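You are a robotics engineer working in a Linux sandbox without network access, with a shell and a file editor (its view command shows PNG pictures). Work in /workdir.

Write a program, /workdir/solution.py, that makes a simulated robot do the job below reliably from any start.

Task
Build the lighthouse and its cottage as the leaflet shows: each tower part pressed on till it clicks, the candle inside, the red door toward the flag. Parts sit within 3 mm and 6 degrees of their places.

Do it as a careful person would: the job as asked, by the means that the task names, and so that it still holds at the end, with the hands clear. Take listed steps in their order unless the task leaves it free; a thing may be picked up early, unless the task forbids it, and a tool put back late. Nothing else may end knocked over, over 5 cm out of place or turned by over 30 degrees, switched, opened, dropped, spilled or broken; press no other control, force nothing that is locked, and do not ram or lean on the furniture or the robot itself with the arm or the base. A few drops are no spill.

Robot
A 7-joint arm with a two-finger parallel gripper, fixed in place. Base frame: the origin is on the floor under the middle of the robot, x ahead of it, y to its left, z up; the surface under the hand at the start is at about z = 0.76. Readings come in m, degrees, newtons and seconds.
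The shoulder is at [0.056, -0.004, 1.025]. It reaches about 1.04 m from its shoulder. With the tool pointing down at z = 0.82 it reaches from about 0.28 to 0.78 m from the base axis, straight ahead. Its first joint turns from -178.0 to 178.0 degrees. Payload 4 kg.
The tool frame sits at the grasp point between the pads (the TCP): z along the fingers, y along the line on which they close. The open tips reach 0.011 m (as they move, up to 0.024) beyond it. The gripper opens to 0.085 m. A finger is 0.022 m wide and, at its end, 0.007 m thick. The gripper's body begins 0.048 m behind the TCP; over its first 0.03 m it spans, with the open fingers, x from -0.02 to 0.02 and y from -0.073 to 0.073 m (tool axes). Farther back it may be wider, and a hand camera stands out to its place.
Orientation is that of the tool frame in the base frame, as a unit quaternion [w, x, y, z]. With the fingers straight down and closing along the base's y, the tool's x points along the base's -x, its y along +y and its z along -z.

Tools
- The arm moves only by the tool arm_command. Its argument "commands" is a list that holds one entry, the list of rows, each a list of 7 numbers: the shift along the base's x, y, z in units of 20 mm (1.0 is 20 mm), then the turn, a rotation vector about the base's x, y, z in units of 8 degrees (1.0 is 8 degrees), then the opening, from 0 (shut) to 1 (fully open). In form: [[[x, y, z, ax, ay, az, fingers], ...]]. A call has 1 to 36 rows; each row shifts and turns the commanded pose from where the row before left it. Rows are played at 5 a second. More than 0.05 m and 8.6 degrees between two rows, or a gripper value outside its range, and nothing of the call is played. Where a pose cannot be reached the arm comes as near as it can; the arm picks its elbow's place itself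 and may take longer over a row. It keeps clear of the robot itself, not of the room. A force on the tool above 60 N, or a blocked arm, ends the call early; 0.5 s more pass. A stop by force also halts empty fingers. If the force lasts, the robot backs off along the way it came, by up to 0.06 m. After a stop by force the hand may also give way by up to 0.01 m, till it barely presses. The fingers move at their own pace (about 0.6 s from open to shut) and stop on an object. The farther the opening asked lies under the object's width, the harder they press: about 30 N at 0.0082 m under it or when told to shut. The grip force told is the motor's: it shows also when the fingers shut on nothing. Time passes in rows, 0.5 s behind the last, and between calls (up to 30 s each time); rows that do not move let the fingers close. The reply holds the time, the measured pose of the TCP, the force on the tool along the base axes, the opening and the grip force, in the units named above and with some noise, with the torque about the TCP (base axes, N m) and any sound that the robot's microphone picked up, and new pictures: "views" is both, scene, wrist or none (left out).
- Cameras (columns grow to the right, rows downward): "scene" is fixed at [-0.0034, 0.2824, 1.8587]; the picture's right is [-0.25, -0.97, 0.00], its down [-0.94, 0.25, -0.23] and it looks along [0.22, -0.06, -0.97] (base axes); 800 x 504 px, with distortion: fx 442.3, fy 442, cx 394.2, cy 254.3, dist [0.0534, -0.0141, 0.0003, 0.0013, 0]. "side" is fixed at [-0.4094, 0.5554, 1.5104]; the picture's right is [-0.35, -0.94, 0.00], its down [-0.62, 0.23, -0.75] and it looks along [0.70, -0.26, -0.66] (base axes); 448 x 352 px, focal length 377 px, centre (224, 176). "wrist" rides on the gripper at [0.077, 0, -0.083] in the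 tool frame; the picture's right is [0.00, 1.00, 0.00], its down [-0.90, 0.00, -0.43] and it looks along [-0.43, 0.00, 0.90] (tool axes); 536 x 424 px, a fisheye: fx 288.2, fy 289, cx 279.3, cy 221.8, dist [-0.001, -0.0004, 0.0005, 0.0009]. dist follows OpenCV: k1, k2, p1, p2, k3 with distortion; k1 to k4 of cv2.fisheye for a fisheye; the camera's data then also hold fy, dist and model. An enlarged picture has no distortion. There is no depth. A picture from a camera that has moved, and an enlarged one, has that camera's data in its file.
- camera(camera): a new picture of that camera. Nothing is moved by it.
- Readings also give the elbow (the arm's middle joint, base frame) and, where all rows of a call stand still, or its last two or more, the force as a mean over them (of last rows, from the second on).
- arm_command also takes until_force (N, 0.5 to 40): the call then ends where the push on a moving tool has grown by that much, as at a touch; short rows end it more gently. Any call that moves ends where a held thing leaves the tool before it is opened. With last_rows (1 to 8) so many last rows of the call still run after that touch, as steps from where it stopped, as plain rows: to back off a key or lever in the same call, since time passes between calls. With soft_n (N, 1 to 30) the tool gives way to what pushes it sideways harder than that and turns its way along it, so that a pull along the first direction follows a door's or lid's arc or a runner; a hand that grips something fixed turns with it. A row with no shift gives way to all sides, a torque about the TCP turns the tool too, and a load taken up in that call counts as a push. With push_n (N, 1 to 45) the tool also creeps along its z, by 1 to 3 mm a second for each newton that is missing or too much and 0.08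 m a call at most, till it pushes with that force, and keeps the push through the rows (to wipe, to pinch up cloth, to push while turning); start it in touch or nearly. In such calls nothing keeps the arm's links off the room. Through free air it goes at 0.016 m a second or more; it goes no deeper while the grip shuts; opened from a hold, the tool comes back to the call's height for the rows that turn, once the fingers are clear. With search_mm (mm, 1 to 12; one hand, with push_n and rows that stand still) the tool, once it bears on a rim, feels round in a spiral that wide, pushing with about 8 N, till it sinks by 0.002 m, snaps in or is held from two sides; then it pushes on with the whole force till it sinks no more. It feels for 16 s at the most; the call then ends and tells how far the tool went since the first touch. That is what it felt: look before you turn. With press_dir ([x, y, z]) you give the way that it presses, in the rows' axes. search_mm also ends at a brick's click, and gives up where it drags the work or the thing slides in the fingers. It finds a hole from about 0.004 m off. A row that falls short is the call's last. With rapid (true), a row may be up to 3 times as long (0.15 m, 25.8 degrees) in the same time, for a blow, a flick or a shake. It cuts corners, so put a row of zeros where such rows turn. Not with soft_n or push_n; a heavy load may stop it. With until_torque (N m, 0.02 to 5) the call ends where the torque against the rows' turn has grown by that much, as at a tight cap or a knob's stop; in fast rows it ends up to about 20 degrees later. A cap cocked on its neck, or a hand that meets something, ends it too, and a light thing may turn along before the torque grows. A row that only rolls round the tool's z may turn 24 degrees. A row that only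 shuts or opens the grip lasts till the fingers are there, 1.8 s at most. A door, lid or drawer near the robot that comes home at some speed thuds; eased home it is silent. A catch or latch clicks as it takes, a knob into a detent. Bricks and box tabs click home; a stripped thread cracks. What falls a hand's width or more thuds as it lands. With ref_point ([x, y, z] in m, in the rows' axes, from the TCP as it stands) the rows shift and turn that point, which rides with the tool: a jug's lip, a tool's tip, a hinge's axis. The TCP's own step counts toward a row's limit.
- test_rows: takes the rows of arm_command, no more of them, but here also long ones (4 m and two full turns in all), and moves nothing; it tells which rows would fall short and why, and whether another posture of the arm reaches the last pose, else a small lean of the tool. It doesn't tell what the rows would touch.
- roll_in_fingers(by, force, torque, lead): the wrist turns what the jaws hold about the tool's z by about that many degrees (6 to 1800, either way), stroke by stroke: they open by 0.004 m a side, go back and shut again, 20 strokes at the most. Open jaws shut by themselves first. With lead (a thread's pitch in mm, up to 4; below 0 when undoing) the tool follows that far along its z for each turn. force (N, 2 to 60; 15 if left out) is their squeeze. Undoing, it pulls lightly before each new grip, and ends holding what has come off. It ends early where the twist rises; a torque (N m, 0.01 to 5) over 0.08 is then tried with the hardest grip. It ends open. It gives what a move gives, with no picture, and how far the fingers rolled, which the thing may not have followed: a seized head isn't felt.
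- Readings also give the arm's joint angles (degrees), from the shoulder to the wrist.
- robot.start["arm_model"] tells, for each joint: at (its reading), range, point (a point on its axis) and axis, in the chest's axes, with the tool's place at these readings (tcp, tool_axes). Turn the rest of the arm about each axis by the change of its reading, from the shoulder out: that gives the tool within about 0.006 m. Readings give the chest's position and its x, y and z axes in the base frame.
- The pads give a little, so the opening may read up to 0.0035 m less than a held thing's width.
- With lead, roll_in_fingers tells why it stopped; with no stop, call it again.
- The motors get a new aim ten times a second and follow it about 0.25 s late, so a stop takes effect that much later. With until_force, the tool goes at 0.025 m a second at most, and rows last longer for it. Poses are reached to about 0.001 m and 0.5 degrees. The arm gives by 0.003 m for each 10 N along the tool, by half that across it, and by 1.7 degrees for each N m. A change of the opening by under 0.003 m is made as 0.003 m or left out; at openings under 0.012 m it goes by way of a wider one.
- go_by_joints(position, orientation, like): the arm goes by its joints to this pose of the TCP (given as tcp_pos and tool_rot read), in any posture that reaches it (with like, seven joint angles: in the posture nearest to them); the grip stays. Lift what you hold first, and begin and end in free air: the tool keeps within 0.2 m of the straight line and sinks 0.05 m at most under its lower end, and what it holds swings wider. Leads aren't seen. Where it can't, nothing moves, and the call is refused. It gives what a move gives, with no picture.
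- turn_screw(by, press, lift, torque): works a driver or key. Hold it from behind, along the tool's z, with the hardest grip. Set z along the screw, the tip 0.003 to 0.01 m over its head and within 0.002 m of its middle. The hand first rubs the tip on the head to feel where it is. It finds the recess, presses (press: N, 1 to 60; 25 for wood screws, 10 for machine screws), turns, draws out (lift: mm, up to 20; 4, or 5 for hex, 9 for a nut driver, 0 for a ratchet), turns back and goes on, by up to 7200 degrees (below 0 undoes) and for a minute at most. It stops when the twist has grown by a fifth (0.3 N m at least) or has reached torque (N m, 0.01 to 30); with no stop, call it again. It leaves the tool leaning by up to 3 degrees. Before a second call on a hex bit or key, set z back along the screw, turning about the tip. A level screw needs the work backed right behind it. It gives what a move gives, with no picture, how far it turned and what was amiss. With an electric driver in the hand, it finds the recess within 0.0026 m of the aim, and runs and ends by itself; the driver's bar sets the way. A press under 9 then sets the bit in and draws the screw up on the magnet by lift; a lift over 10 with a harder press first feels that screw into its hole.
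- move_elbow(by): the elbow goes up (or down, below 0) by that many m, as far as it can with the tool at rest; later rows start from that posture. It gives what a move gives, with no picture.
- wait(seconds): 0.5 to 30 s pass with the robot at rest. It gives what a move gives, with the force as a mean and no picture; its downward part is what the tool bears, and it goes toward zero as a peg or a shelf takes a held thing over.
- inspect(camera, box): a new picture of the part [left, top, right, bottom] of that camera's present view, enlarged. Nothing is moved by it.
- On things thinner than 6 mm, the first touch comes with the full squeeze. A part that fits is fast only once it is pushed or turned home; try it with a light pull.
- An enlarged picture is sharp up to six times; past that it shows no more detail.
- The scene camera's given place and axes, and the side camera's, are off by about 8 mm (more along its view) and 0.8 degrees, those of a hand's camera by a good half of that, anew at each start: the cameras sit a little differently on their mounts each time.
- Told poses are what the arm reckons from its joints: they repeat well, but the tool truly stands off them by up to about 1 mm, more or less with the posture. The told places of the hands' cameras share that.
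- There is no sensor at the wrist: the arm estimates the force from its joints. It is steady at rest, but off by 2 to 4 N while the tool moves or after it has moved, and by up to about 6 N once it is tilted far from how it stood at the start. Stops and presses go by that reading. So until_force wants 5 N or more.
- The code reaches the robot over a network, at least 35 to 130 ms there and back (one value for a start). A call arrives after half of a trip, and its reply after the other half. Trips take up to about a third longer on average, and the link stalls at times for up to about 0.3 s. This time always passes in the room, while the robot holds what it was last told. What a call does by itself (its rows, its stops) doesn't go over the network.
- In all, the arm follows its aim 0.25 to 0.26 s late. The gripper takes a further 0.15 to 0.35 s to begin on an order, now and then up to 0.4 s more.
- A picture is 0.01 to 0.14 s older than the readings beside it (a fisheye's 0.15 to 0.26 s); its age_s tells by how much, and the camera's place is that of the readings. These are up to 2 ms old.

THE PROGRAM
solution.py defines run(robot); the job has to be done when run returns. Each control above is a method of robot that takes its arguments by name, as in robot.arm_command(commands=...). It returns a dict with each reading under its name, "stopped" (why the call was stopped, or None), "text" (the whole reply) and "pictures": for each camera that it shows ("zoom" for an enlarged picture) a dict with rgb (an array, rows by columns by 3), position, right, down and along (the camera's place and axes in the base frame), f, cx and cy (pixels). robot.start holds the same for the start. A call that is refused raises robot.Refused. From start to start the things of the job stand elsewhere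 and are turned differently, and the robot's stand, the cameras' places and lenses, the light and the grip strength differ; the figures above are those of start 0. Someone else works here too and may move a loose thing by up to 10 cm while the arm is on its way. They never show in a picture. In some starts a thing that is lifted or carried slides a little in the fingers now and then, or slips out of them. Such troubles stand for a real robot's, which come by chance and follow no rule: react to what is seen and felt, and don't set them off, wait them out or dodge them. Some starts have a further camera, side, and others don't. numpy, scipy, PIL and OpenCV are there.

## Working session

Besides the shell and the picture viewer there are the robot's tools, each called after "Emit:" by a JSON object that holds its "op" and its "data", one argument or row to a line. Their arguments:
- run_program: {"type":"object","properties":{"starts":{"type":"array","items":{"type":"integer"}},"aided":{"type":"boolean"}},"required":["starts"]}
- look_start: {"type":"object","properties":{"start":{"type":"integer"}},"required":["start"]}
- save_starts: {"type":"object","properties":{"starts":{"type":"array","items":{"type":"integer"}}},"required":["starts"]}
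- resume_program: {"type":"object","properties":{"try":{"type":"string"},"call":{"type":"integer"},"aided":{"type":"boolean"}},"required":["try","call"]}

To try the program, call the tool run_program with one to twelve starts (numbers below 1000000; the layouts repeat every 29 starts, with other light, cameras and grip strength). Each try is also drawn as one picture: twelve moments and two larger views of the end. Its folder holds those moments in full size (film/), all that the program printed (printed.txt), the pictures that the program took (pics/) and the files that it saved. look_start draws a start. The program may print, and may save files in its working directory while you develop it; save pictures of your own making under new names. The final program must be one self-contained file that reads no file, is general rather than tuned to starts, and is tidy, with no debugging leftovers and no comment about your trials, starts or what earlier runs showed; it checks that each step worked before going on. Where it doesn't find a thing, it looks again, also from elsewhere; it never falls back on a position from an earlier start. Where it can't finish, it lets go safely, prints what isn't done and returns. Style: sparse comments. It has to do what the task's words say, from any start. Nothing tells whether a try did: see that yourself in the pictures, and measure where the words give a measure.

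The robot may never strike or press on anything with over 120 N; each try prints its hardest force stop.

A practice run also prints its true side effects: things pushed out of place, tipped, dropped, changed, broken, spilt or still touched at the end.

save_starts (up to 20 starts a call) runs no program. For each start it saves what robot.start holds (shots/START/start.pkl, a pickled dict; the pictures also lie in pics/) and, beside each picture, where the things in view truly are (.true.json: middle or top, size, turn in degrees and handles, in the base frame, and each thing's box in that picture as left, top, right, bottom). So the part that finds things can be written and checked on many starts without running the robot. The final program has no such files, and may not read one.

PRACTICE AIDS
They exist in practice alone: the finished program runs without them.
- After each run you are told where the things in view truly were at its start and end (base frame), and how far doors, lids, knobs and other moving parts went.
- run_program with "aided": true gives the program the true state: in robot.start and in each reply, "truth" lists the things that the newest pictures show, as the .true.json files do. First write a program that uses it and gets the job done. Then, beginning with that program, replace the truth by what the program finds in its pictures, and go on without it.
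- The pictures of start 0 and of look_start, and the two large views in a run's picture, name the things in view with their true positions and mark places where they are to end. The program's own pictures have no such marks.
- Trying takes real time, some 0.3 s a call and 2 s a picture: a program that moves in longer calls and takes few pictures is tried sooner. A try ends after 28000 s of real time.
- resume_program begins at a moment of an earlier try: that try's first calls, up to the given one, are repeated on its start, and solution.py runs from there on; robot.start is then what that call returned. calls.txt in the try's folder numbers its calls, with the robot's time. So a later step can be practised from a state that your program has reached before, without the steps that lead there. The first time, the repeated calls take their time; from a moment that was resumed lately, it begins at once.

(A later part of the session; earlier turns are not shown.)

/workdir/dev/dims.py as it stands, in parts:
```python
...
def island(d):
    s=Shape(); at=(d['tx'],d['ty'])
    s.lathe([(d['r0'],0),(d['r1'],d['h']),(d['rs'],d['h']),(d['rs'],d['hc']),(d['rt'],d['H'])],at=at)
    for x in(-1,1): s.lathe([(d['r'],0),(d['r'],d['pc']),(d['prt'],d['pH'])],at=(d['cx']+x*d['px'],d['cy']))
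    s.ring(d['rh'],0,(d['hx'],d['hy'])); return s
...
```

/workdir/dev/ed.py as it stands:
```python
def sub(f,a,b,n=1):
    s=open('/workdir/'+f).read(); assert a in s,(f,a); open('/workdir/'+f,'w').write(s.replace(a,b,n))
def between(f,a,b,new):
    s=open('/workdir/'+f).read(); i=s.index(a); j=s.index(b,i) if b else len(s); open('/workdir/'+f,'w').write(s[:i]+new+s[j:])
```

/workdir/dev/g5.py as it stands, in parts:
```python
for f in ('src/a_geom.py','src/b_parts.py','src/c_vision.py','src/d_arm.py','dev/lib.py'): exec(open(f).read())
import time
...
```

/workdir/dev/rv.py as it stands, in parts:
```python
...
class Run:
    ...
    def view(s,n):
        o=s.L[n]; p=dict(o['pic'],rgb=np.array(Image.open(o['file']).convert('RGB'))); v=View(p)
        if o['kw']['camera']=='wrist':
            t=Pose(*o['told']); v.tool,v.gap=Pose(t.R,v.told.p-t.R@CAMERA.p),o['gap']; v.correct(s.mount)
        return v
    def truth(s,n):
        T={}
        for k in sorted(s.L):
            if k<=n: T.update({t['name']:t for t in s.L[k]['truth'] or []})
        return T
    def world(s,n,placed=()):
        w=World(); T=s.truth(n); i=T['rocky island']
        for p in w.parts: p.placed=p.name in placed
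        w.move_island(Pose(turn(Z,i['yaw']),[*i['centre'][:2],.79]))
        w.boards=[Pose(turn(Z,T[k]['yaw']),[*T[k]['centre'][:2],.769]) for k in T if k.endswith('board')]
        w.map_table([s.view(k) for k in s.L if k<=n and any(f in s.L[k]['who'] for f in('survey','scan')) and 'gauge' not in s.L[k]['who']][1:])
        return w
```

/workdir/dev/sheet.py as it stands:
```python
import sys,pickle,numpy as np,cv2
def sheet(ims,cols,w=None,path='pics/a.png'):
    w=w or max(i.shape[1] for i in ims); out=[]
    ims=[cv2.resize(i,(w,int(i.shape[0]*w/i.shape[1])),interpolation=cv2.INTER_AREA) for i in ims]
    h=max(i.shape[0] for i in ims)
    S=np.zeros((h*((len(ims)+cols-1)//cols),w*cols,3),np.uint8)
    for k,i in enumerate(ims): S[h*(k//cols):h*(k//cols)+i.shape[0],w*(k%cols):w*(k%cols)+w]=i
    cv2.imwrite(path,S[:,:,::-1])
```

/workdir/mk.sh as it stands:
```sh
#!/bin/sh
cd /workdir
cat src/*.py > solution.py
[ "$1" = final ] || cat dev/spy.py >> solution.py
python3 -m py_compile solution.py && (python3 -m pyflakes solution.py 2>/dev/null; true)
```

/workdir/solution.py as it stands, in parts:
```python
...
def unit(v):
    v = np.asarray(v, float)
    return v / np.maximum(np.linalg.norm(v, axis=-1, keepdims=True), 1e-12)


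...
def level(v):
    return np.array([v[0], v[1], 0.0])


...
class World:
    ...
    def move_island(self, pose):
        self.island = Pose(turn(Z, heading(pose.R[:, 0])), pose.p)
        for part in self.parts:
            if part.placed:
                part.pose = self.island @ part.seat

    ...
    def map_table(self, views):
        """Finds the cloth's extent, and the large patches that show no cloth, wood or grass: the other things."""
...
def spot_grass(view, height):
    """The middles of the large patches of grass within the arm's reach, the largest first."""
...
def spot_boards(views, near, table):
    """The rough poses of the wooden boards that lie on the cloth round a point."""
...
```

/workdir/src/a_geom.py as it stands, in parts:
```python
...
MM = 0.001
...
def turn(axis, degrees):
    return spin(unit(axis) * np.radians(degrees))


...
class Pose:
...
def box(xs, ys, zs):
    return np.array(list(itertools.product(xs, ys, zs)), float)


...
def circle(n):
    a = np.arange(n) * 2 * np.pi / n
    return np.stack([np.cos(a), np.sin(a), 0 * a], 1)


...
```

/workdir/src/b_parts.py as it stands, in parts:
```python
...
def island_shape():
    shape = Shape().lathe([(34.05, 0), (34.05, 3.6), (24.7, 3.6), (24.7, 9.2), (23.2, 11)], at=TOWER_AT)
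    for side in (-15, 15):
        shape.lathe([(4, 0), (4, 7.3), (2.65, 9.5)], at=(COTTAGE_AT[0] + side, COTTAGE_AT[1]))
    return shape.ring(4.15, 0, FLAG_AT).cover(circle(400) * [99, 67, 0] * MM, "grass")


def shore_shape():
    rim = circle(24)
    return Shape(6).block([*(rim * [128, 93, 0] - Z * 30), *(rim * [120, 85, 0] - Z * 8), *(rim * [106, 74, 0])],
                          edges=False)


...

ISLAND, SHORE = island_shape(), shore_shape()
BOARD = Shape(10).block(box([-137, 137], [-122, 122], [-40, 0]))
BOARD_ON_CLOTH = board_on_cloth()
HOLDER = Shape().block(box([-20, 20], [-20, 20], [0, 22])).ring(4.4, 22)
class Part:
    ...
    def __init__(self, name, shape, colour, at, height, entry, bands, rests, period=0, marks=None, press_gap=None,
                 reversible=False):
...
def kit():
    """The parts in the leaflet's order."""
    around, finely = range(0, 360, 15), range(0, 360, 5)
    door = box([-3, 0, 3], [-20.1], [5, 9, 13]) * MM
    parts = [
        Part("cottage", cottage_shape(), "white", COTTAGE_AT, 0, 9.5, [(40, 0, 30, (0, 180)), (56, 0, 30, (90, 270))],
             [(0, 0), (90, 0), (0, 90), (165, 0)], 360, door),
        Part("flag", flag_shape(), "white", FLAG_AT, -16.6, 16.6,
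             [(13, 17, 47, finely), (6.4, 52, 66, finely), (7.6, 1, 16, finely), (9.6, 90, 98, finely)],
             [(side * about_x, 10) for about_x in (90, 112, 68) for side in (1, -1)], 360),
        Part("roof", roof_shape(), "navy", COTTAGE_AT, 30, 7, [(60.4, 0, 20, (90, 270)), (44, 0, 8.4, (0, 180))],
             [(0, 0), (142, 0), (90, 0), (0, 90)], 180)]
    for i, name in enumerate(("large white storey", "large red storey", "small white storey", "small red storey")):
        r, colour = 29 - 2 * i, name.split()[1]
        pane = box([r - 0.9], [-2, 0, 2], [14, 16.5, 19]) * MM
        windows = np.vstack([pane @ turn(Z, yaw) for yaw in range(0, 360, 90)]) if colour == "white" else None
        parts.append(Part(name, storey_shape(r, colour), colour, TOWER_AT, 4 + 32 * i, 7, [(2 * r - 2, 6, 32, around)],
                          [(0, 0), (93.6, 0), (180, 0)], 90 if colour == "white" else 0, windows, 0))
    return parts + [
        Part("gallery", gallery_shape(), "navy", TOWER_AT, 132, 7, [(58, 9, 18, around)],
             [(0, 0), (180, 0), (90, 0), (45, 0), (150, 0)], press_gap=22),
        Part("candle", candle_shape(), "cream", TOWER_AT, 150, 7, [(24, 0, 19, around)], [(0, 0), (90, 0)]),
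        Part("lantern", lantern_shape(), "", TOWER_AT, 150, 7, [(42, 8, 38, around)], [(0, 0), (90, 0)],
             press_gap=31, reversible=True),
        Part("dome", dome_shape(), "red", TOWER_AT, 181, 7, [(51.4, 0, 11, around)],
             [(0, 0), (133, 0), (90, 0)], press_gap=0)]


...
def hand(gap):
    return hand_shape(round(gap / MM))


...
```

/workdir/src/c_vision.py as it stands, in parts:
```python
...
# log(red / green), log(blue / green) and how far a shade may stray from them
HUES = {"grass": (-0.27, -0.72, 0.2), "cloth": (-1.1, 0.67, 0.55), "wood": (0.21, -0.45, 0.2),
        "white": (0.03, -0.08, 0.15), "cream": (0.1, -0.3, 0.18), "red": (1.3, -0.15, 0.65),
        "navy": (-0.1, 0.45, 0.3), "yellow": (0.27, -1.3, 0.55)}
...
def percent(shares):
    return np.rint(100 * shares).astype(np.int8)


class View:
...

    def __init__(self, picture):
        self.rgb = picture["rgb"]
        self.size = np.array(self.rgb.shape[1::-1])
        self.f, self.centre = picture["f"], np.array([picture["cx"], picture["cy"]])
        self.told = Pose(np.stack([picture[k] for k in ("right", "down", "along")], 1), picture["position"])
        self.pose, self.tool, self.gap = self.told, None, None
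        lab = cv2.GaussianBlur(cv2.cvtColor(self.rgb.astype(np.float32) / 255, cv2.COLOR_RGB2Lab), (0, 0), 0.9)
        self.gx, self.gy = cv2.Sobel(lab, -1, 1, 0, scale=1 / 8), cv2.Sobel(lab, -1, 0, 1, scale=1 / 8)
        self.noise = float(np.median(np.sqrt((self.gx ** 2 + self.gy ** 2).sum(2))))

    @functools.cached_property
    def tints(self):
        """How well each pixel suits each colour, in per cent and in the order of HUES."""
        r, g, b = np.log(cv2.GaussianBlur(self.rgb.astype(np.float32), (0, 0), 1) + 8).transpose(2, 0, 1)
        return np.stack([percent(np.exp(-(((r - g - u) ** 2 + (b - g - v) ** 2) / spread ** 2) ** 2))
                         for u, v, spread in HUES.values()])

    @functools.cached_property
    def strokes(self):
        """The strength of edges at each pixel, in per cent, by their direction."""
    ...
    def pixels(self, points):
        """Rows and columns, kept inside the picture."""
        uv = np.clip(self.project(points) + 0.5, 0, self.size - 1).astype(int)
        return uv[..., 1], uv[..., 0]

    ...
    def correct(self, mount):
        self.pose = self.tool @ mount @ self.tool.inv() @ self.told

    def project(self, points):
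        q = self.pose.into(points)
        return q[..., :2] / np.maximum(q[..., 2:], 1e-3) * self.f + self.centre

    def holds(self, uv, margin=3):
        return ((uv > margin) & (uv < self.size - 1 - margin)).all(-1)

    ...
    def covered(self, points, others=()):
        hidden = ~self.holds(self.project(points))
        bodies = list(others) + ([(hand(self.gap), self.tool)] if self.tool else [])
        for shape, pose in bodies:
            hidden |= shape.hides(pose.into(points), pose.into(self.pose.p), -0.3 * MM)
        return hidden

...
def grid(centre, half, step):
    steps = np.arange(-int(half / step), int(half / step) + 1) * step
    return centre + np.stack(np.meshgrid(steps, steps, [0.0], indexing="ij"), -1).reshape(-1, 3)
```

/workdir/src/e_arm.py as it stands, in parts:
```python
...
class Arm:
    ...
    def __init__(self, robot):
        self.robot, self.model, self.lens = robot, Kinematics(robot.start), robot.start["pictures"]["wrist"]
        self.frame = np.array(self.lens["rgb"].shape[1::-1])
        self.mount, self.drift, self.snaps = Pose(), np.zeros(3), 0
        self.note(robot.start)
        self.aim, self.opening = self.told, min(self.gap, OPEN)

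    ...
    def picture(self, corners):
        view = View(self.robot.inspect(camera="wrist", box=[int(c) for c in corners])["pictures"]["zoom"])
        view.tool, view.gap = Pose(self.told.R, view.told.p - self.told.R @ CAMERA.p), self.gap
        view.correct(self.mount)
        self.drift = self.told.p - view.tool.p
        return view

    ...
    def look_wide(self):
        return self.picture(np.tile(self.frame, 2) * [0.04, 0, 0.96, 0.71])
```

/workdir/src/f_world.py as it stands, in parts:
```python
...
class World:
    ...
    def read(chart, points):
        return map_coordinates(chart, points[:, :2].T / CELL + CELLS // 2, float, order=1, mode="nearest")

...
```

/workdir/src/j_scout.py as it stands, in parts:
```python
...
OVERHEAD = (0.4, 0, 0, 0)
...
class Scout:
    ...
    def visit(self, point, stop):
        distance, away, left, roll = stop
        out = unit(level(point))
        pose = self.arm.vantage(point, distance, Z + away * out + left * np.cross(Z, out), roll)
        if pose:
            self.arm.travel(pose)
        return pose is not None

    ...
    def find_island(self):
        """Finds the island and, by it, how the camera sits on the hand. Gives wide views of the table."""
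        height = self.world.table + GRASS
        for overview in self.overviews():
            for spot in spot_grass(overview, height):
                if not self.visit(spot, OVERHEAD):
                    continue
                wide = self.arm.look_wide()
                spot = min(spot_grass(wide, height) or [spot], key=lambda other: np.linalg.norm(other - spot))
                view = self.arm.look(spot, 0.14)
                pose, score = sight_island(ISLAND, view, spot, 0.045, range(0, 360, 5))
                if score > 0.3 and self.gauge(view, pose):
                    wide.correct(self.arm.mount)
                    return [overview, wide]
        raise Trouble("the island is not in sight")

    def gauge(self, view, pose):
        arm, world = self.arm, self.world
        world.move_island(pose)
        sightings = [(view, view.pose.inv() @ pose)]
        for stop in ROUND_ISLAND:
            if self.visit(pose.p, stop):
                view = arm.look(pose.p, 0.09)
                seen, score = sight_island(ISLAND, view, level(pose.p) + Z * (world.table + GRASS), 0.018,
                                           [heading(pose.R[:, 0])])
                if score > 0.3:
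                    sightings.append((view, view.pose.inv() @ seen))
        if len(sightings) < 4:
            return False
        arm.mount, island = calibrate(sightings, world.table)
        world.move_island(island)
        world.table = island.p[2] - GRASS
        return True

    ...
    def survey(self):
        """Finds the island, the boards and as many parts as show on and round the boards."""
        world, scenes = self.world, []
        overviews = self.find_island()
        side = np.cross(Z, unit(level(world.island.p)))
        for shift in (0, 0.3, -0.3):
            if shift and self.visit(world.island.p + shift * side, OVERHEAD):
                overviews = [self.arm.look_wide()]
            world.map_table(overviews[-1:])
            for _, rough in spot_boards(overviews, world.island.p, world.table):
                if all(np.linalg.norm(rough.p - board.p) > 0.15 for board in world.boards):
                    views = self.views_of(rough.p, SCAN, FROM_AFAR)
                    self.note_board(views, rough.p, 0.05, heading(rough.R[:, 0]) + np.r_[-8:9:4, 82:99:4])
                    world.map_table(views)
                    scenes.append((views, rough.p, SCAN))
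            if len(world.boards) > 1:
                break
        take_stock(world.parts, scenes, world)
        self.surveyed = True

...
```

View /workdir/pics/a.png

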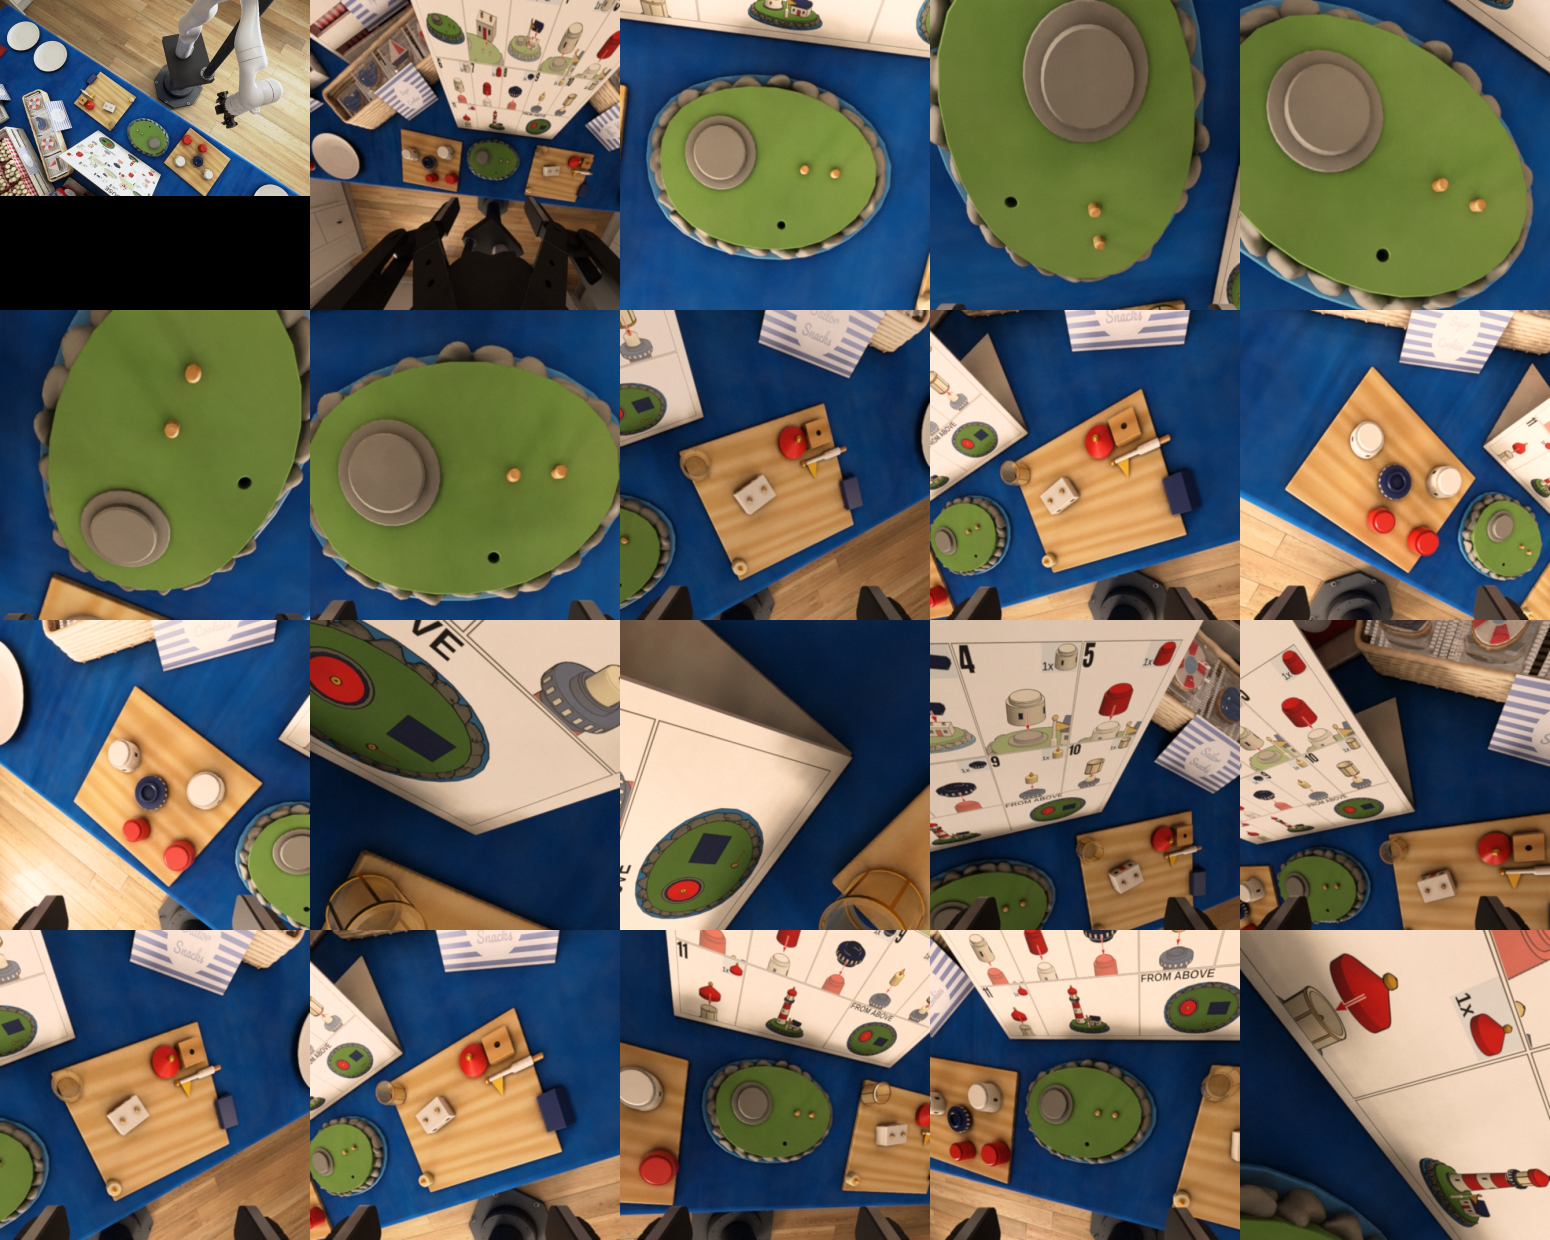

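```bash
cd /workdir; cat runs/044_start1104/pics/024_zoom.json | head -c 700; echo; cat > dev/hue.py <<'E'
exec(open('/workdir/dev/rv.py').read())
import os
np.set_printoptions(precision=2,suppress=True,linewidth=200)
def hue(v,pts):
    im=cv2.GaussianBlur(v.rgb.astype(np.float32),(0,0),1); ok=v.holds(v.project(pts))
    r,g,b=np.log(im[v.pixels(pts[ok])]+8).T
    return np.median(np.c_[r-g,b-g,np.exp(g)/100],0) if ok.sum()>3 else np.full(3,np.nan)
rows={}
for d in sorted(glob.glob('/workdir/runs/0[234]*_start*'),reverse=True):
    s=int(d.split('start')[1])
    if s in rows or not os.path.exists(d+'/log.pkl'): continue
    try: R=Run(d.split('/')[-1])
    except Exception: continue
    ns=sorted(R.L); T=R.truth(ns[min(14,len(ns)-1)])
    if not all(k in T for k in ('rocky island','white cottage','cottage board','red dome','battery candle','blue cottage roof')): continue
    i=T['rocky island']; I=Pose(turn(Z,i['yaw']),[*i['centre'][:2],.79])
    G=[n for n in ns[:12] if 'gauge' in R.L[n]['who']]; S=[n for n in ns[:14] if R.L[n]['who'][-3:-1]!=['gauge'] and 'survey' in R.L[n]['who'] and 'views_of' in R.L[n]['who']]
    gp=I(circle(60)*[.085,.057,0]); o={}
    o['grassG']=np.nanmean([hue(R.view(n),gp) for n in G],0)
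    V=[R.view(n) for n in S]
    f=lambda pts:np.nanmean([hue(v,pts) for v in V],0)
    o['grass']=f(gp)
    c=T['white cottage']; o['white']=f(Pose(turn(Z,c['yaw']),c['centre'])(box([-.005,0,.005],[-.012,0,.012],[.012])))
    c=T['cottage board']; B=Pose(turn(Z,c['yaw']),[*c['centre'][:2],.769]); o['wood']=f(B(grid(0*Z,.1,.02)))
    o['cloth']=f(B(circle(40)*.19-Z*.009))
    o['red']=f(np.array(T['red dome']['centre'])+circle(12)*.014)
    o['navy']=f(np.array(T['blue cottage roof']['centre'])+circle(12)*.008+Z*.006)
    o['cream']=f(np.array(T['battery candle']['centre'])+circle(12)*.008+Z*.003)
    rows[s]=o
pickle.dump(rows,open('/workdir/dev/hue.pkl','wb'))
print(len(rows))
for k in o:
    A=np.array([r[k] for r in rows.values()]); D=A-np.array([r['grassG'] for r in rows.values()])
    print(k,'mean',np.nanmedian(A,0),'sd',np.nanstd(A,0),'range',np.nanmin(A,0),np.nanmax(A,0),'| sd after grass',np.nanstd(D,0)[:2])
E
python3 -W ignore dev/hue.py; python3 - <<'E'
from PIL import Image; import numpy as np
for n,pts in (('020',[(.6,.35),(.5,.7)]),('024',[(.43,.585),(.55,.70),(.06,.8),(.85,.35)]),('030',[(.42,.585),(.55,.70),(.15,.72),(.85,.35)])):
    im=np.array(Image.open(f'/workdir/runs/044_start1104/pics/{n}_zoom.png').convert('RGB')).astype(float); h,w=im.shape[:2]
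    for x,y in pts:
        r,g,b=np.log(im[int(y*h)-1:int(y*h)+2,int(x*w)-1:int(x*w)+2].mean((0,1))+8); print(n,x,y,round(r-g,2),round(b-g,2),round(np.exp(g)))
E
```

```text
{"position": [0.5222, 0.3594, 1.1672], "right": [0.3511, -0.8748, 0.3338], "down": [-0.9317, -0.2913, 0.2168], "along": [-0.0925, -0.3871, -0.9174], "f": 377.2, "cx": 269.6, "cy": 412.6, "age_s": 0.193}
81
grassG mean [-0.24 -0.67  1.55] sd [0.03 0.04 0.16] range [-0.33 -0.75  1.08] [-0.19 -0.39  1.98] | sd after grass [0. 0.]
grass mean [-0.24 -0.67  1.48] sd [0.04 0.05 0.13] range [-0.33 -0.76  1.05] [-0.12 -0.5   1.85] | sd after grass [0.02 0.06]
white mean [-0.02 -0.07  1.65] sd [0.29 0.34 0.58] range [-1.04 -0.74  0.53] [0.18 0.66 2.62] | sd after grass [0.3  0.34]
wood mean [ 0.18 -0.38  1.85] sd [0.03 0.03 0.15] range [ 0.09 -0.47  1.36] [ 0.28 -0.31  2.25] | sd after grass [0.03 0.04]
cloth mean [-0.98  0.58  0.81] sd [0.12 0.14 0.1 ] range [-1.14  0.18  0.59] [-0.66  0.66  1.08] | sd after grass [0.12 0.13]
red mean [ 1.42 -0.18  0.53] sd [0.1  0.03 0.09] range [ 1.11 -0.25  0.38] [ 1.57 -0.09  0.83] | sd after grass [0.1  0.04]
navy mean [-0.1   0.45  0.62] sd [0.04 0.06 0.15] range [-0.21  0.21  0.37] [-0.01  0.58  1.42] | sd after grass [0.03 0.07]
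cream mean [ 0.08 -0.29  2.16] sd [0.03 0.04 0.18] range [ 0.   -0.37  1.7 ] [ 0.19 -0.19  2.57] | sd after grass [0.02 0.04]
020 0.6 0.35 -0.16 -0.81 124
020 0.5 0.7 -0.17 -0.83 125
024 0.43 0.585 0.14 -0.17 180
024 0.55 0.7 0.31 -0.49 148
024 0.06 0.8 -0.15 -0.8 109
024 0.85 0.35 -1.08 0.61 49
030 0.42 0.585 0.39 -0.56 132
030 0.55 0.7 0.26 -0.42 186
030 0.15 0.72 -0.15 -0.79 142
030 0.85 0.35 -1.18 0.58 63
```

```bash
cd /workdir; cat > dev/hue.py <<'E'
exec(open('/workdir/dev/rv.py').read())
import os
np.set_printoptions(precision=2,suppress=True,linewidth=200)
def hue(v,pts):
    im=cv2.GaussianBlur(v.rgb.astype(np.float32),(0,0),1); ok=~v.covered(pts)
    r,g,b=np.log(im[v.pixels(pts[ok])]+8).T
    return np.median(np.c_[r-g,b-g,np.exp(g)/100],0) if ok.sum()>3 else np.full(3,np.nan)
rows={}
for d in sorted(glob.glob('/workdir/runs/0[234]*_start*'),reverse=True):
    s=int(d.split('start')[1])
    if s in rows or not os.path.exists(d+'/log.pkl'): continue
    try: R=Run(d.split('/')[-1])
    except Exception: continue
    ns=sorted(R.L)
    G=[n for n in ns[:12] if 'gauge' in R.L[n]['who']]; S=[n for n in ns[:16] if 'survey' in R.L[n]['who'] and 'views_of' in R.L[n]['who']]
    if not S or not G: continue
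    T=R.truth(S[-1]); i=T['rocky island']; I=Pose(turn(Z,i['yaw']),[*i['centre'][:2],.79])
    gp=I(box(np.arange(-10,71,5),np.arange(-35,36,5),[0])*MM); o={}
    o['grassG']=np.nanmedian([hue(R.view(n),gp) for n in G],0)
    w=R.view(G[0]-3) if G[0]-3 in R.L else R.view(ns[ns.index(G[0])-1])
    o['grass1']=hue(R.view(ns[ns.index(G[0])-1]),gp); o['grassW']=hue(R.view(ns[ns.index(G[0])-2]),gp); o['scene']=hue(R.view(ns[0]),gp)
    V=[R.view(n) for n in S]
    def f(name,mk):
        if name not in T: return np.full(3,np.nan)
        c=T[name]; pts=mk(Pose(turn(Z,c['yaw']),c['centre']))
        VV=sorted(V,key=lambda v:np.linalg.norm(v.project(np.array([c['centre']]))[0]-v.size/2))[:2]
        return np.nanmean([hue(v,pts) for v in VV],0)
    o['white']=f('white cottage',lambda P:P(box([-.003,0,.003],[-.008,0,.008],[.012])))
    o['storey']=f('large white storey',lambda P:P(circle(12)*.012+Z*.019))
    o['wood']=f('cottage board',lambda P:P(grid(0*Z,.1,.02)))
    o['red']=f('red dome',lambda P:P(circle(12)*.014))
    o['navy']=f('blue cottage roof',lambda P:P(circle(12)*.008+Z*.006))
    o['cream']=f('battery candle',lambda P:P(circle(12)*.008+Z*.003))
    o['cloth']=np.nanmedian([hue(v,I(circle(60)*[.14,.11,0]-Z*.03)) for v in [R.view(ns[ns.index(G[0])-1])]],0)
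    rows[s]=o
pickle.dump(rows,open('/workdir/dev/hue.pkl','wb'))
print(len(rows))
for k in o:
    A=np.array([r[k] for r in rows.values()]); Gr=np.array([r['grass1'] for r in rows.values()]); D=(A-Gr+np.nanmedian(Gr,0))[:,:2]
    q=lambda A:np.nanpercentile(A,[2,98],axis=0)
    print('%-7s'%k,'med',np.nanmedian(A,0),'sd',np.nanstd(A,0)[:2],'2-98',*q(A),'| after',np.nanstd(D,0),*q(D))
E
python3 -W ignore dev/hue.py
```

```text
81
grassG  med [-0.25 -0.69  1.52] sd [0.03 0.03] 2-98 [-0.32 -0.76  1.17] [-0.21 -0.64  1.82] | after [0.01 0.02] [-0.27 -0.72] [-0.23 -0.66]
grass1  med [-0.24 -0.67  1.66] sd [0.03 0.03] 2-98 [-0.31 -0.74  1.28] [-0.19 -0.62  2.01] | after [0. 0.] [-0.24 -0.67] [-0.24 -0.67]
grassW  med [-0.29 -0.74  0.99] sd [0.03 0.02] 2-98 [-0.35 -0.79  0.84] [-0.22 -0.69  1.14] | after [0.01 0.02] [-0.31 -0.78] [-0.26 -0.7 ]
scene   med [-0.26 -0.7   1.38] sd [0.11 0.26] 2-98 [-0.33 -0.77  0.93] [ 0.04 -0.02  2.25] | after [0.11 0.26] [-0.33 -0.79] [0.04 0.03]
white   med [ 0.03 -0.06  2.34] sd [0.03 0.02] 2-98 [-0.03 -0.11  1.95] [ 0.08 -0.01  2.57] | after [0.02 0.02] [ 0.  -0.1] [ 0.07 -0.02]
storey  med [ 0.02 -0.05  2.37] sd [0.03 0.02] 2-98 [-0.03 -0.11  2.02] [ 0.08 -0.    2.63] | after [0.02 0.02] [-0.01 -0.09] [ 0.06 -0.  ]
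wood    med [ 0.18 -0.38  1.84] sd [0.03 0.03] 2-98 [ 0.11 -0.44  1.49] [ 0.26 -0.33  2.14] | after [0.03 0.02] [ 0.13 -0.41] [ 0.23 -0.34]
red     med [ 1.42 -0.17  0.53] sd [0.1  0.03] 2-98 [ 1.18 -0.23  0.4 ] [ 1.53 -0.1   0.76] | after [0.1  0.03] [ 1.19 -0.22] [ 1.52 -0.07]
navy    med [-0.1   0.45  0.62] sd [0.04 0.07] 2-98 [-0.19  0.25  0.44] [-0.04  0.54  1.02] | after [0.03 0.06] [-0.15  0.26] [-0.06  0.56]
cream   med [ 0.08 -0.29  2.2 ] sd [0.03 0.04] 2-98 [ 0.   -0.36  1.72] [ 0.15 -0.21  2.52] | after [0.03 0.03] [ 0.04 -0.34] [ 0.14 -0.19]
cloth   med [-1.11  0.62  0.85] sd [0.05 0.03] 2-98 [-1.22  0.56  0.62] [-1.02  0.67  1.11] | after [0.04 0.04] [-1.2   0.54] [-1.02  0.71]
```

Emit:
{"op": "save_starts", "data": {
  "starts": [2001,2002,2003,2004,2005,2006,2007,2008,2009,2010,2011,2012,2013,2014,2015,2016,2017,2018,2019,1104]
}}

```text
shots/2001: start.pkl, pics/000_scene.true.json, pics/000_wrist.true.json, pics/000_side.true.json
shots/2002: start.pkl, pics/000_scene.true.json, pics/000_wrist.true.json, pics/000_side.true.json
shots/2003: start.pkl, pics/000_scene.true.json, pics/000_wrist.true.json, pics/000_side.true.json
shots/2004: start.pkl, pics/000_scene.true.json, pics/000_wrist.true.json, pics/000_side.true.json
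shots/2005: start.pkl, pics/000_scene.true.json, pics/000_wrist.true.json, pics/000_side.true.json
shots/2006: start.pkl, pics/000_scene.true.json, pics/000_wrist.true.json, pics/000_side.true.json
shots/2007: start.pkl, pics/000_scene.true.json, pics/000_wrist.true.json, pics/000_side.true.json
shots/2008: start.pkl, pics/000_scene.true.json, pics/000_wrist.true.json, pics/000_side.true.json
shots/2009: start.pkl, pics/000_scene.true.json, pics/000_wrist.true.json, pics/000_side.true.json
shots/2010: start.pkl, pics/000_scene.true.json, pics/000_wrist.true.json, pics/000_side.true.json
shots/2011: start.pkl, pics/000_scene.true.json, pics/000_wrist.true.json, pics/000_side.true.json
shots/2012: start.pkl, pics/000_scene.true.json, pics/000_wrist.true.json, pics/000_side.true.json
shots/2013: start.pkl, pics/000_scene.true.json, pics/000_wrist.true.json, pics/000_side.true.json
shots/2014: start.pkl, pics/000_scene.true.json, pics/000_wrist.true.json, pics/000_side.true.json
shots/2015: start.pkl, pics/000_scene.true.json, pics/000_wrist.true.json, pics/000_side.true.json
shots/2016: start.pkl, pics/000_scene.true.json, pics/000_wrist.true.json, pics/000_side.true.json
shots/2017: start.pkl, pics/000_scene.true.json, pics/000_wrist.true.json, pics/000_side.true.json
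shots/2018: start.pkl, pics/000_scene.true.json, pics/000_wrist.true.json, pics/000_side.true.json
shots/2019: start.pkl, pics/000_scene.true.json, pics/000_wrist.true.json, pics/000_side.true.json
shots/1104: start.pkl, pics/000_scene.true.json, pics/000_wrist.true.json, pics/000_side.true.json
```

```bash
cd /workdir; du -sh shots/2001; df -h /workdir | tail -1; python3 - <<'E'
import sys,glob; sys.path.insert(0,'/workdir/dev')
from sheet import *
from PIL import Image
import numpy as np
S=[*range(2001,2020),1104]
sheet([np.array(Image.open(f'/workdir/shots/{s}/pics/000_wrist.png').convert('RGB')) for s in S],5,300)
E
```

```text
3.7M	shots/2001
/dev/vda        252G  9.8G   72G  13% /
```

View /workdir/pics/a.png

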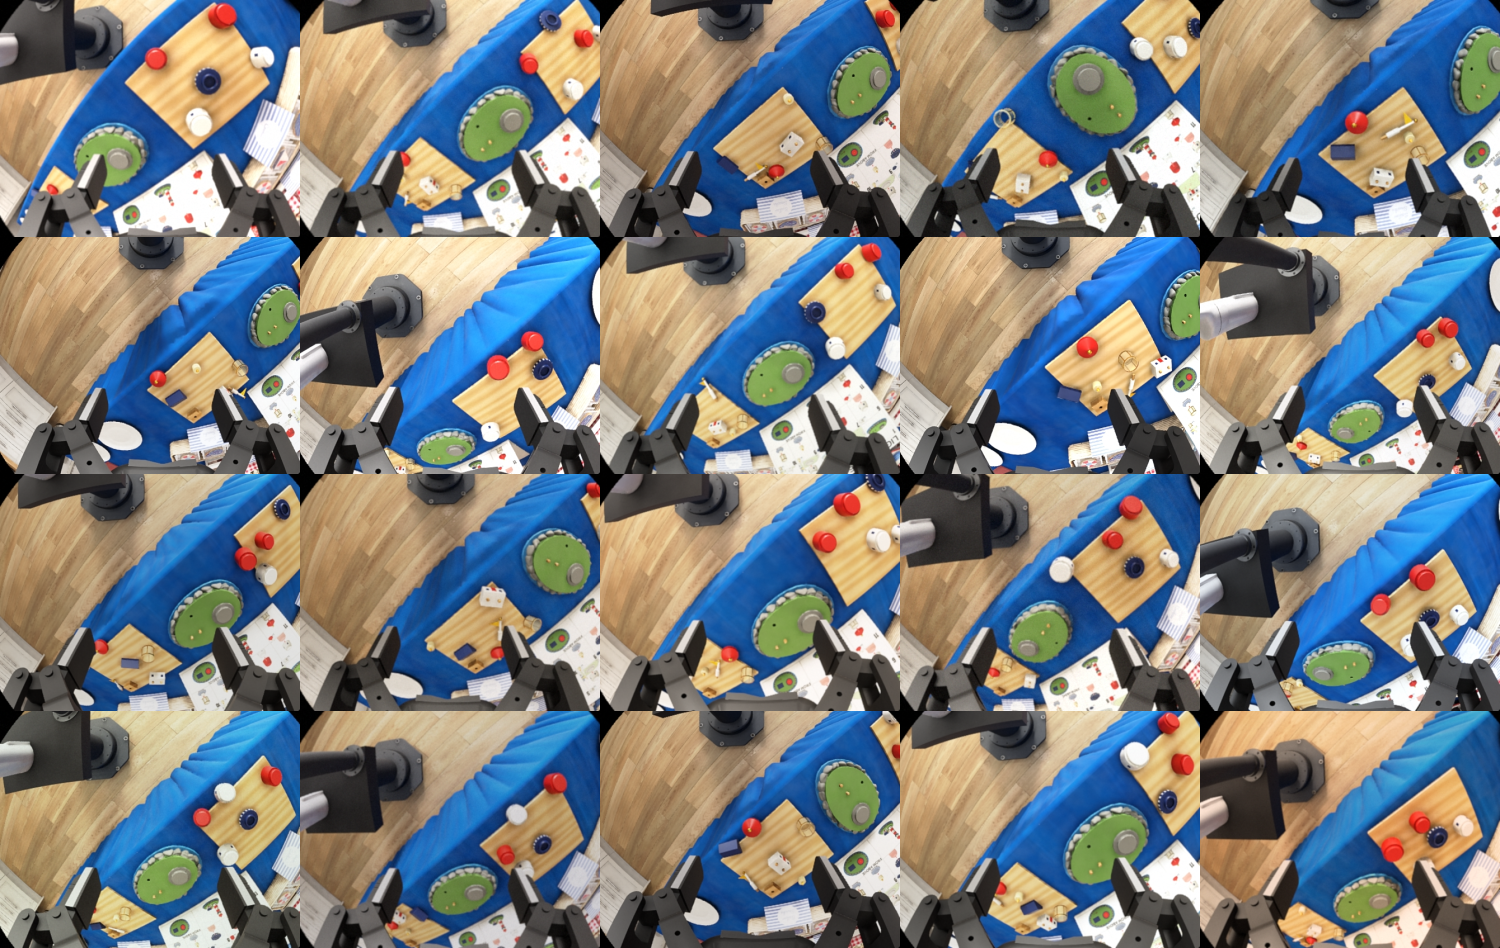

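```bash
cd /workdir; cp -r src src_bak8; cat > /tmp/e.py <<'E'
exec(open('/workdir/dev/ed.py').read())
sub('src/c_vision.py','"grass": (-0.27, -0.72, 0.2)','"grass": (-0.25, -0.69, 0.26)')
sub('src/c_vision.py','''    def __init__(self, picture):
        self.rgb = picture["rgb"]
''','''    def __init__(self, picture, cast=0.0):
        self.rgb, self.cast = picture["rgb"], cast
''')
between('src/c_vision.py','''    @functools.cached_property
    def tints(self):''','''    @functools.cached_property
    def strokes(self):''','''    def hues(self):
        logs = np.log(cv2.GaussianBlur(self.rgb.astype(np.float32), (0, 0), 1) + 8)
        return logs[..., ::2] - logs[..., 1:2]

    def cast_by(self, colour, points):
        """How far the camera's hues are off, going by points of a known colour."""
        return np.median(self.hues()[self.pixels(points[~self.covered(points)])], 0) - HUES[colour][:2]

    @functools.cached_property
    def tints(self):
        """How well each pixel suits each colour, in per cent and in the order of HUES."""
        red, blue = (self.hues() - np.float32(self.cast)).transpose(2, 0, 1)
        return np.stack([percent(np.exp(-(((red - u) ** 2 + (blue - v) ** 2) / spread ** 2) ** 2))
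                         for u, v, spread in HUES.values()])

''')
sub('src/e_arm.py','self.mount, self.drift, self.snaps = Pose(), np.zeros(3), 0','self.mount, self.cast, self.drift, self.snaps = Pose(), np.zeros(2), np.zeros(3), 0')
sub('src/e_arm.py','''box=[int(c) for c in corners])["pictures"]["zoom"])''','''box=[int(c) for c in corners])["pictures"]["zoom"], self.cast)''')
sub('src/j_scout.py','''        """Finds the island and, by it, how the camera sits on the hand. Gives wide views of the table."""''','''        """Finds the island and gauges the hand camera by it. Gives the overview in which it showed."""''')
sub('src/j_scout.py','''                wide = self.arm.look_wide()
                spot = min(spot_grass(wide, height) or [spot], key=lambda other: np.linalg.norm(other - spot))
''','''                spots = spot_grass(self.arm.look_wide(), height)
                spot = min(spots or [spot], key=lambda other: np.linalg.norm(other - spot))
''')
sub('src/j_scout.py','''                    wide.correct(self.arm.mount)
                    return [overview, wide]
''','''                    return overview
''')
sub('src/j_scout.py','''    def gauge(self, view, pose):
''','''    def gauge(self, view, pose):
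        """Finds how the camera sits on the hand and what colour cast it has; tells whether that worked."""
''')
sub('src/j_scout.py','''        world.move_island(island)
        world.table''','''        arm.cast = np.median([view.cast_by("grass", island(LAWN)) for view, _ in sightings], 0)
        world.move_island(island)
        world.table''')
sub('src/j_scout.py','''        overviews = self.find_island()
        side = np.cross(Z, unit(level(world.island.p)))
        for shift in (0, 0.3, -0.3):
            if shift and self.visit(world.island.p + shift * side, OVERHEAD):
                overviews = [self.arm.look_wide()]
            world.map_table(overviews[-1:])
            for _, rough in spot_boards(overviews, world.island.p, world.table):
''','''        overview = self.find_island()
        side = np.cross(Z, unit(level(world.island.p)))
        for shift in (0, 0.3, -0.3):
            wide = self.arm.look_wide() if self.visit(world.island.p + shift * side, OVERHEAD) else overview
            world.map_table([wide])
            for _, rough in spot_boards([wide] if shift else [overview, wide], world.island.p, world.table):
''')
sub('src/b_parts.py','''ISLAND, SHORE = island_shape(), shore_shape()
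''','''ISLAND, SHORE = island_shape(), shore_shape()
LAWN = box(range(-10, 71, 5), range(-35, 36, 5), [0]) * MM
''')
E
python3 /tmp/e.py; ./mk.sh final; awk 'length>120' solution.py
```

```text
(no output)
```

Emit:
{"op": "save_starts", "data": {
  "starts": [2020,2021,2022,2023,2024,2025,2026,2027,2028,2029,2030,2031,2032,2033,2034,2035,2036,2037,2038,2039]
}}

```text
shots/2020: start.pkl, pics/000_scene.true.json, pics/000_wrist.true.json, pics/000_side.true.json
shots/2021: start.pkl, pics/000_scene.true.json, pics/000_wrist.true.json, pics/000_side.true.json
shots/2022: start.pkl, pics/000_scene.true.json, pics/000_wrist.true.json, pics/000_side.true.json
shots/2023: start.pkl, pics/000_scene.true.json, pics/000_wrist.true.json, pics/000_side.true.json
shots/2024: start.pkl, pics/000_scene.true.json, pics/000_wrist.true.json, pics/000_side.true.json
shots/2025: start.pkl, pics/000_scene.true.json, pics/000_wrist.true.json, pics/000_side.true.json
shots/2026: start.pkl, pics/000_scene.true.json, pics/000_wrist.true.json, pics/000_side.true.json
shots/2027: start.pkl, pics/000_scene.true.json, pics/000_wrist.true.json, pics/000_side.true.json
shots/2028: start.pkl, pics/000_scene.true.json, pics/000_wrist.true.json, pics/000_side.true.json
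shots/2029: start.pkl, pics/000_scene.true.json, pics/000_wrist.true.json, pics/000_side.true.json
shots/2030: start.pkl, pics/000_scene.true.json, pics/000_wrist.true.json, pics/000_side.true.json
shots/2031: start.pkl, pics/000_scene.true.json, pics/000_wrist.true.json, pics/000_side.true.json
shots/2032: start.pkl, pics/000_scene.true.json, pics/000_wrist.true.json, pics/000_side.true.json
shots/2033: start.pkl, pics/000_scene.true.json, pics/000_wrist.true.json, pics/000_side.true.json
shots/2034: start.pkl, pics/000_scene.true.json, pics/000_wrist.true.json, pics/000_side.true.json
shots/2035: start.pkl, pics/000_scene.true.json, pics/000_wrist.true.json, pics/000_side.true.json
shots/2036: start.pkl, pics/000_scene.true.json, pics/000_wrist.true.json, pics/000_side.true.json
shots/2037: start.pkl, pics/000_scene.true.json, pics/000_wrist.true.json, pics/000_side.true.json
shots/2038: start.pkl, pics/000_scene.true.json, pics/000_wrist.true.json, pics/000_side.true.json
shots/2039: start.pkl, pics/000_scene.true.json, pics/000_wrist.true.json, pics/000_side.true.json
```

Emit:
{"op": "save_starts", "data": {
  "starts": [2040,2041,2042,2043,2044,2045,2046,2047,2048,2049,2050,2051,2052,2053,2054,2055,2056,2057,2058,2059]
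}}

```text
shots/2040: start.pkl, pics/000_scene.true.json, pics/000_wrist.true.json, pics/000_side.true.json
shots/2041: start.pkl, pics/000_scene.true.json, pics/000_wrist.true.json, pics/000_side.true.json
shots/2042: start.pkl, pics/000_scene.true.json, pics/000_wrist.true.json, pics/000_side.true.json
shots/2043: start.pkl, pics/000_scene.true.json, pics/000_wrist.true.json, pics/000_side.true.json
shots/2044: start.pkl, pics/000_scene.true.json, pics/000_wrist.true.json, pics/000_side.true.json
shots/2045: start.pkl, pics/000_scene.true.json, pics/000_wrist.true.json, pics/000_side.true.json
shots/2046: start.pkl, pics/000_scene.true.json, pics/000_wrist.true.json, pics/000_side.true.json
shots/2047: start.pkl, pics/000_scene.true.json, pics/000_wrist.true.json, pics/000_side.true.json
shots/2048: start.pkl, pics/000_scene.true.json, pics/000_wrist.true.json, pics/000_side.true.json
shots/2049: start.pkl, pics/000_scene.true.json, pics/000_wrist.true.json, pics/000_side.true.json
shots/2050: start.pkl, pics/000_scene.true.json, pics/000_wrist.true.json, pics/000_side.true.json
shots/2051: start.pkl, pics/000_scene.true.json, pics/000_wrist.true.json, pics/000_side.true.json
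shots/2052: start.pkl, pics/000_scene.true.json, pics/000_wrist.true.json, pics/000_side.true.json
shots/2053: start.pkl, pics/000_scene.true.json, pics/000_wrist.true.json, pics/000_side.true.json
shots/2054: start.pkl, pics/000_scene.true.json, pics/000_wrist.true.json, pics/000_side.true.json
shots/2055: start.pkl, pics/000_scene.true.json, pics/000_wrist.true.json, pics/000_side.true.json
shots/2056: start.pkl, pics/000_scene.true.json, pics/000_wrist.true.json, pics/000_side.true.json
shots/2057: start.pkl, pics/000_scene.true.json, pics/000_wrist.true.json, pics/000_side.true.json
shots/2058: start.pkl, pics/000_scene.true.json, pics/000_wrist.true.json, pics/000_side.true.json
shots/2059: start.pkl, pics/000_scene.true.json, pics/000_wrist.true.json, pics/000_side.true.json
```

Emit:
{"op": "save_starts", "data": {
  "starts": [2060,2061,2062,2063,2064,2065,2066,2067,2068,2069,2070,2071,2072,2073,2074,2075,2076,2077,2078,2079]
}}

```text
shots/2060: start.pkl, pics/000_scene.true.json, pics/000_wrist.true.json, pics/000_side.true.json
shots/2061: start.pkl, pics/000_scene.true.json, pics/000_wrist.true.json, pics/000_side.true.json
shots/2062: start.pkl, pics/000_scene.true.json, pics/000_wrist.true.json, pics/000_side.true.json
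shots/2063: start.pkl, pics/000_scene.true.json, pics/000_wrist.true.json, pics/000_side.true.json
shots/2064: start.pkl, pics/000_scene.true.json, pics/000_wrist.true.json, pics/000_side.true.json
shots/2065: start.pkl, pics/000_scene.true.json, pics/000_wrist.true.json, pics/000_side.true.json
shots/2066: start.pkl, pics/000_scene.true.json, pics/000_wrist.true.json, pics/000_side.true.json
shots/2067: start.pkl, pics/000_scene.true.json, pics/000_wrist.true.json, pics/000_side.true.json
shots/2068: start.pkl, pics/000_scene.true.json, pics/000_wrist.true.json, pics/000_side.true.json
shots/2069: start.pkl, pics/000_scene.true.json, pics/000_wrist.true.json, pics/000_side.true.json
shots/2070: start.pkl, pics/000_scene.true.json, pics/000_wrist.true.json, pics/000_side.true.json
shots/2071: start.pkl, pics/000_scene.true.json, pics/000_wrist.true.json, pics/000_side.true.json
shots/2072: start.pkl, pics/000_scene.true.json, pics/000_wrist.true.json, pics/000_side.true.json
shots/2073: start.pkl, pics/000_scene.true.json, pics/000_wrist.true.json, pics/000_side.true.json
shots/2074: start.pkl, pics/000_scene.true.json, pics/000_wrist.true.json, pics/000_side.true.json
shots/2075: start.pkl, pics/000_scene.true.json, pics/000_wrist.true.json, pics/000_side.true.json
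shots/2076: start.pkl, pics/000_scene.true.json, pics/000_wrist.true.json, pics/000_side.true.json
shots/2077: start.pkl, pics/000_scene.true.json, pics/000_wrist.true.json, pics/000_side.true.json
shots/2078: start.pkl, pics/000_scene.true.json, pics/000_wrist.true.json, pics/000_side.true.json
shots/2079: start.pkl, pics/000_scene.true.json, pics/000_wrist.true.json, pics/000_side.true.json
```

Emit:
{"op": "save_starts", "data": {
  "starts": [2080,2081,2082,2083,2084,2085,2086,2087,2088,2089,2090,2091,2092,2093,2094,2095,2096,2097,2098,2099]
}}

```text
shots/2080: start.pkl, pics/000_scene.true.json, pics/000_wrist.true.json, pics/000_side.true.json
shots/2081: start.pkl, pics/000_scene.true.json, pics/000_wrist.true.json, pics/000_side.true.json
shots/2082: start.pkl, pics/000_scene.true.json, pics/000_wrist.true.json, pics/000_side.true.json
shots/2083: start.pkl, pics/000_scene.true.json, pics/000_wrist.true.json, pics/000_side.true.json
shots/2084: start.pkl, pics/000_scene.true.json, pics/000_wrist.true.json, pics/000_side.true.json
shots/2085: start.pkl, pics/000_scene.true.json, pics/000_wrist.true.json, pics/000_side.true.json
shots/2086: start.pkl, pics/000_scene.true.json, pics/000_wrist.true.json, pics/000_side.true.json
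shots/2087: start.pkl, pics/000_scene.true.json, pics/000_wrist.true.json, pics/000_side.true.json
shots/2088: start.pkl, pics/000_scene.true.json, pics/000_wrist.true.json, pics/000_side.true.json
shots/2089: start.pkl, pics/000_scene.true.json, pics/000_wrist.true.json, pics/000_side.true.json
shots/2090: start.pkl, pics/000_scene.true.json, pics/000_wrist.true.json, pics/000_side.true.json
shots/2091: start.pkl, pics/000_scene.true.json, pics/000_wrist.true.json, pics/000_side.true.json
shots/2092: start.pkl, pics/000_scene.true.json, pics/000_wrist.true.json, pics/000_side.true.json
shots/2093: start.pkl, pics/000_scene.true.json, pics/000_wrist.true.json, pics/000_side.true.json
shots/2094: start.pkl, pics/000_scene.true.json, pics/000_wrist.true.json, pics/000_side.true.json
shots/2095: start.pkl, pics/000_scene.true.json, pics/000_wrist.true.json, pics/000_side.true.json
shots/2096: start.pkl, pics/000_scene.true.json, pics/000_wrist.true.json, pics/000_side.true.json
shots/2097: start.pkl, pics/000_scene.true.json, pics/000_wrist.true.json, pics/000_side.true.json
shots/2098: start.pkl, pics/000_scene.true.json, pics/000_wrist.true.json, pics/000_side.true.json
shots/2099: start.pkl, pics/000_scene.true.json, pics/000_wrist.true.json, pics/000_side.true.json
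```

Emit:
{"op": "save_starts", "data": {
  "starts": [2100,2101,2102,2103,2104,2105,2106,2107,2108,2109,2110,2111,2112,2113,2114,2115,2116,2117,2118,2119]
}}

```text
shots/2100: start.pkl, pics/000_scene.true.json, pics/000_wrist.true.json, pics/000_side.true.json
shots/2101: start.pkl, pics/000_scene.true.json, pics/000_wrist.true.json, pics/000_side.true.json
shots/2102: start.pkl, pics/000_scene.true.json, pics/000_wrist.true.json, pics/000_side.true.json
shots/2103: start.pkl, pics/000_scene.true.json, pics/000_wrist.true.json, pics/000_side.true.json
shots/2104: start.pkl, pics/000_scene.true.json, pics/000_wrist.true.json, pics/000_side.true.json
shots/2105: start.pkl, pics/000_scene.true.json, pics/000_wrist.true.json, pics/000_side.true.json
shots/2106: start.pkl, pics/000_scene.true.json, pics/000_wrist.true.json, pics/000_side.true.json
shots/2107: start.pkl, pics/000_scene.true.json, pics/000_wrist.true.json, pics/000_side.true.json
shots/2108: start.pkl, pics/000_scene.true.json, pics/000_wrist.true.json, pics/000_side.true.json
shots/2109: start.pkl, pics/000_scene.true.json, pics/000_wrist.true.json, pics/000_side.true.json
shots/2110: start.pkl, pics/000_scene.true.json, pics/000_wrist.true.json, pics/000_side.true.json
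shots/2111: start.pkl, pics/000_scene.true.json, pics/000_wrist.true.json, pics/000_side.true.json
shots/2112: start.pkl, pics/000_scene.true.json, pics/000_wrist.true.json, pics/000_side.true.json
shots/2113: start.pkl, pics/000_scene.true.json, pics/000_wrist.true.json, pics/000_side.true.json
shots/2114: start.pkl, pics/000_scene.true.json, pics/000_wrist.true.json, pics/000_side.true.json
shots/2115: start.pkl, pics/000_scene.true.json, pics/000_wrist.true.json, pics/000_side.true.json
shots/2116: start.pkl, pics/000_scene.true.json, pics/000_wrist.true.json, pics/000_side.true.json
shots/2117: start.pkl, pics/000_scene.true.json, pics/000_wrist.true.json, pics/000_side.true.json
shots/2118: start.pkl, pics/000_scene.true.json, pics/000_wrist.true.json, pics/000_side.true.json
shots/2119: start.pkl, pics/000_scene.true.json, pics/000_wrist.true.json, pics/000_side.true.json
```

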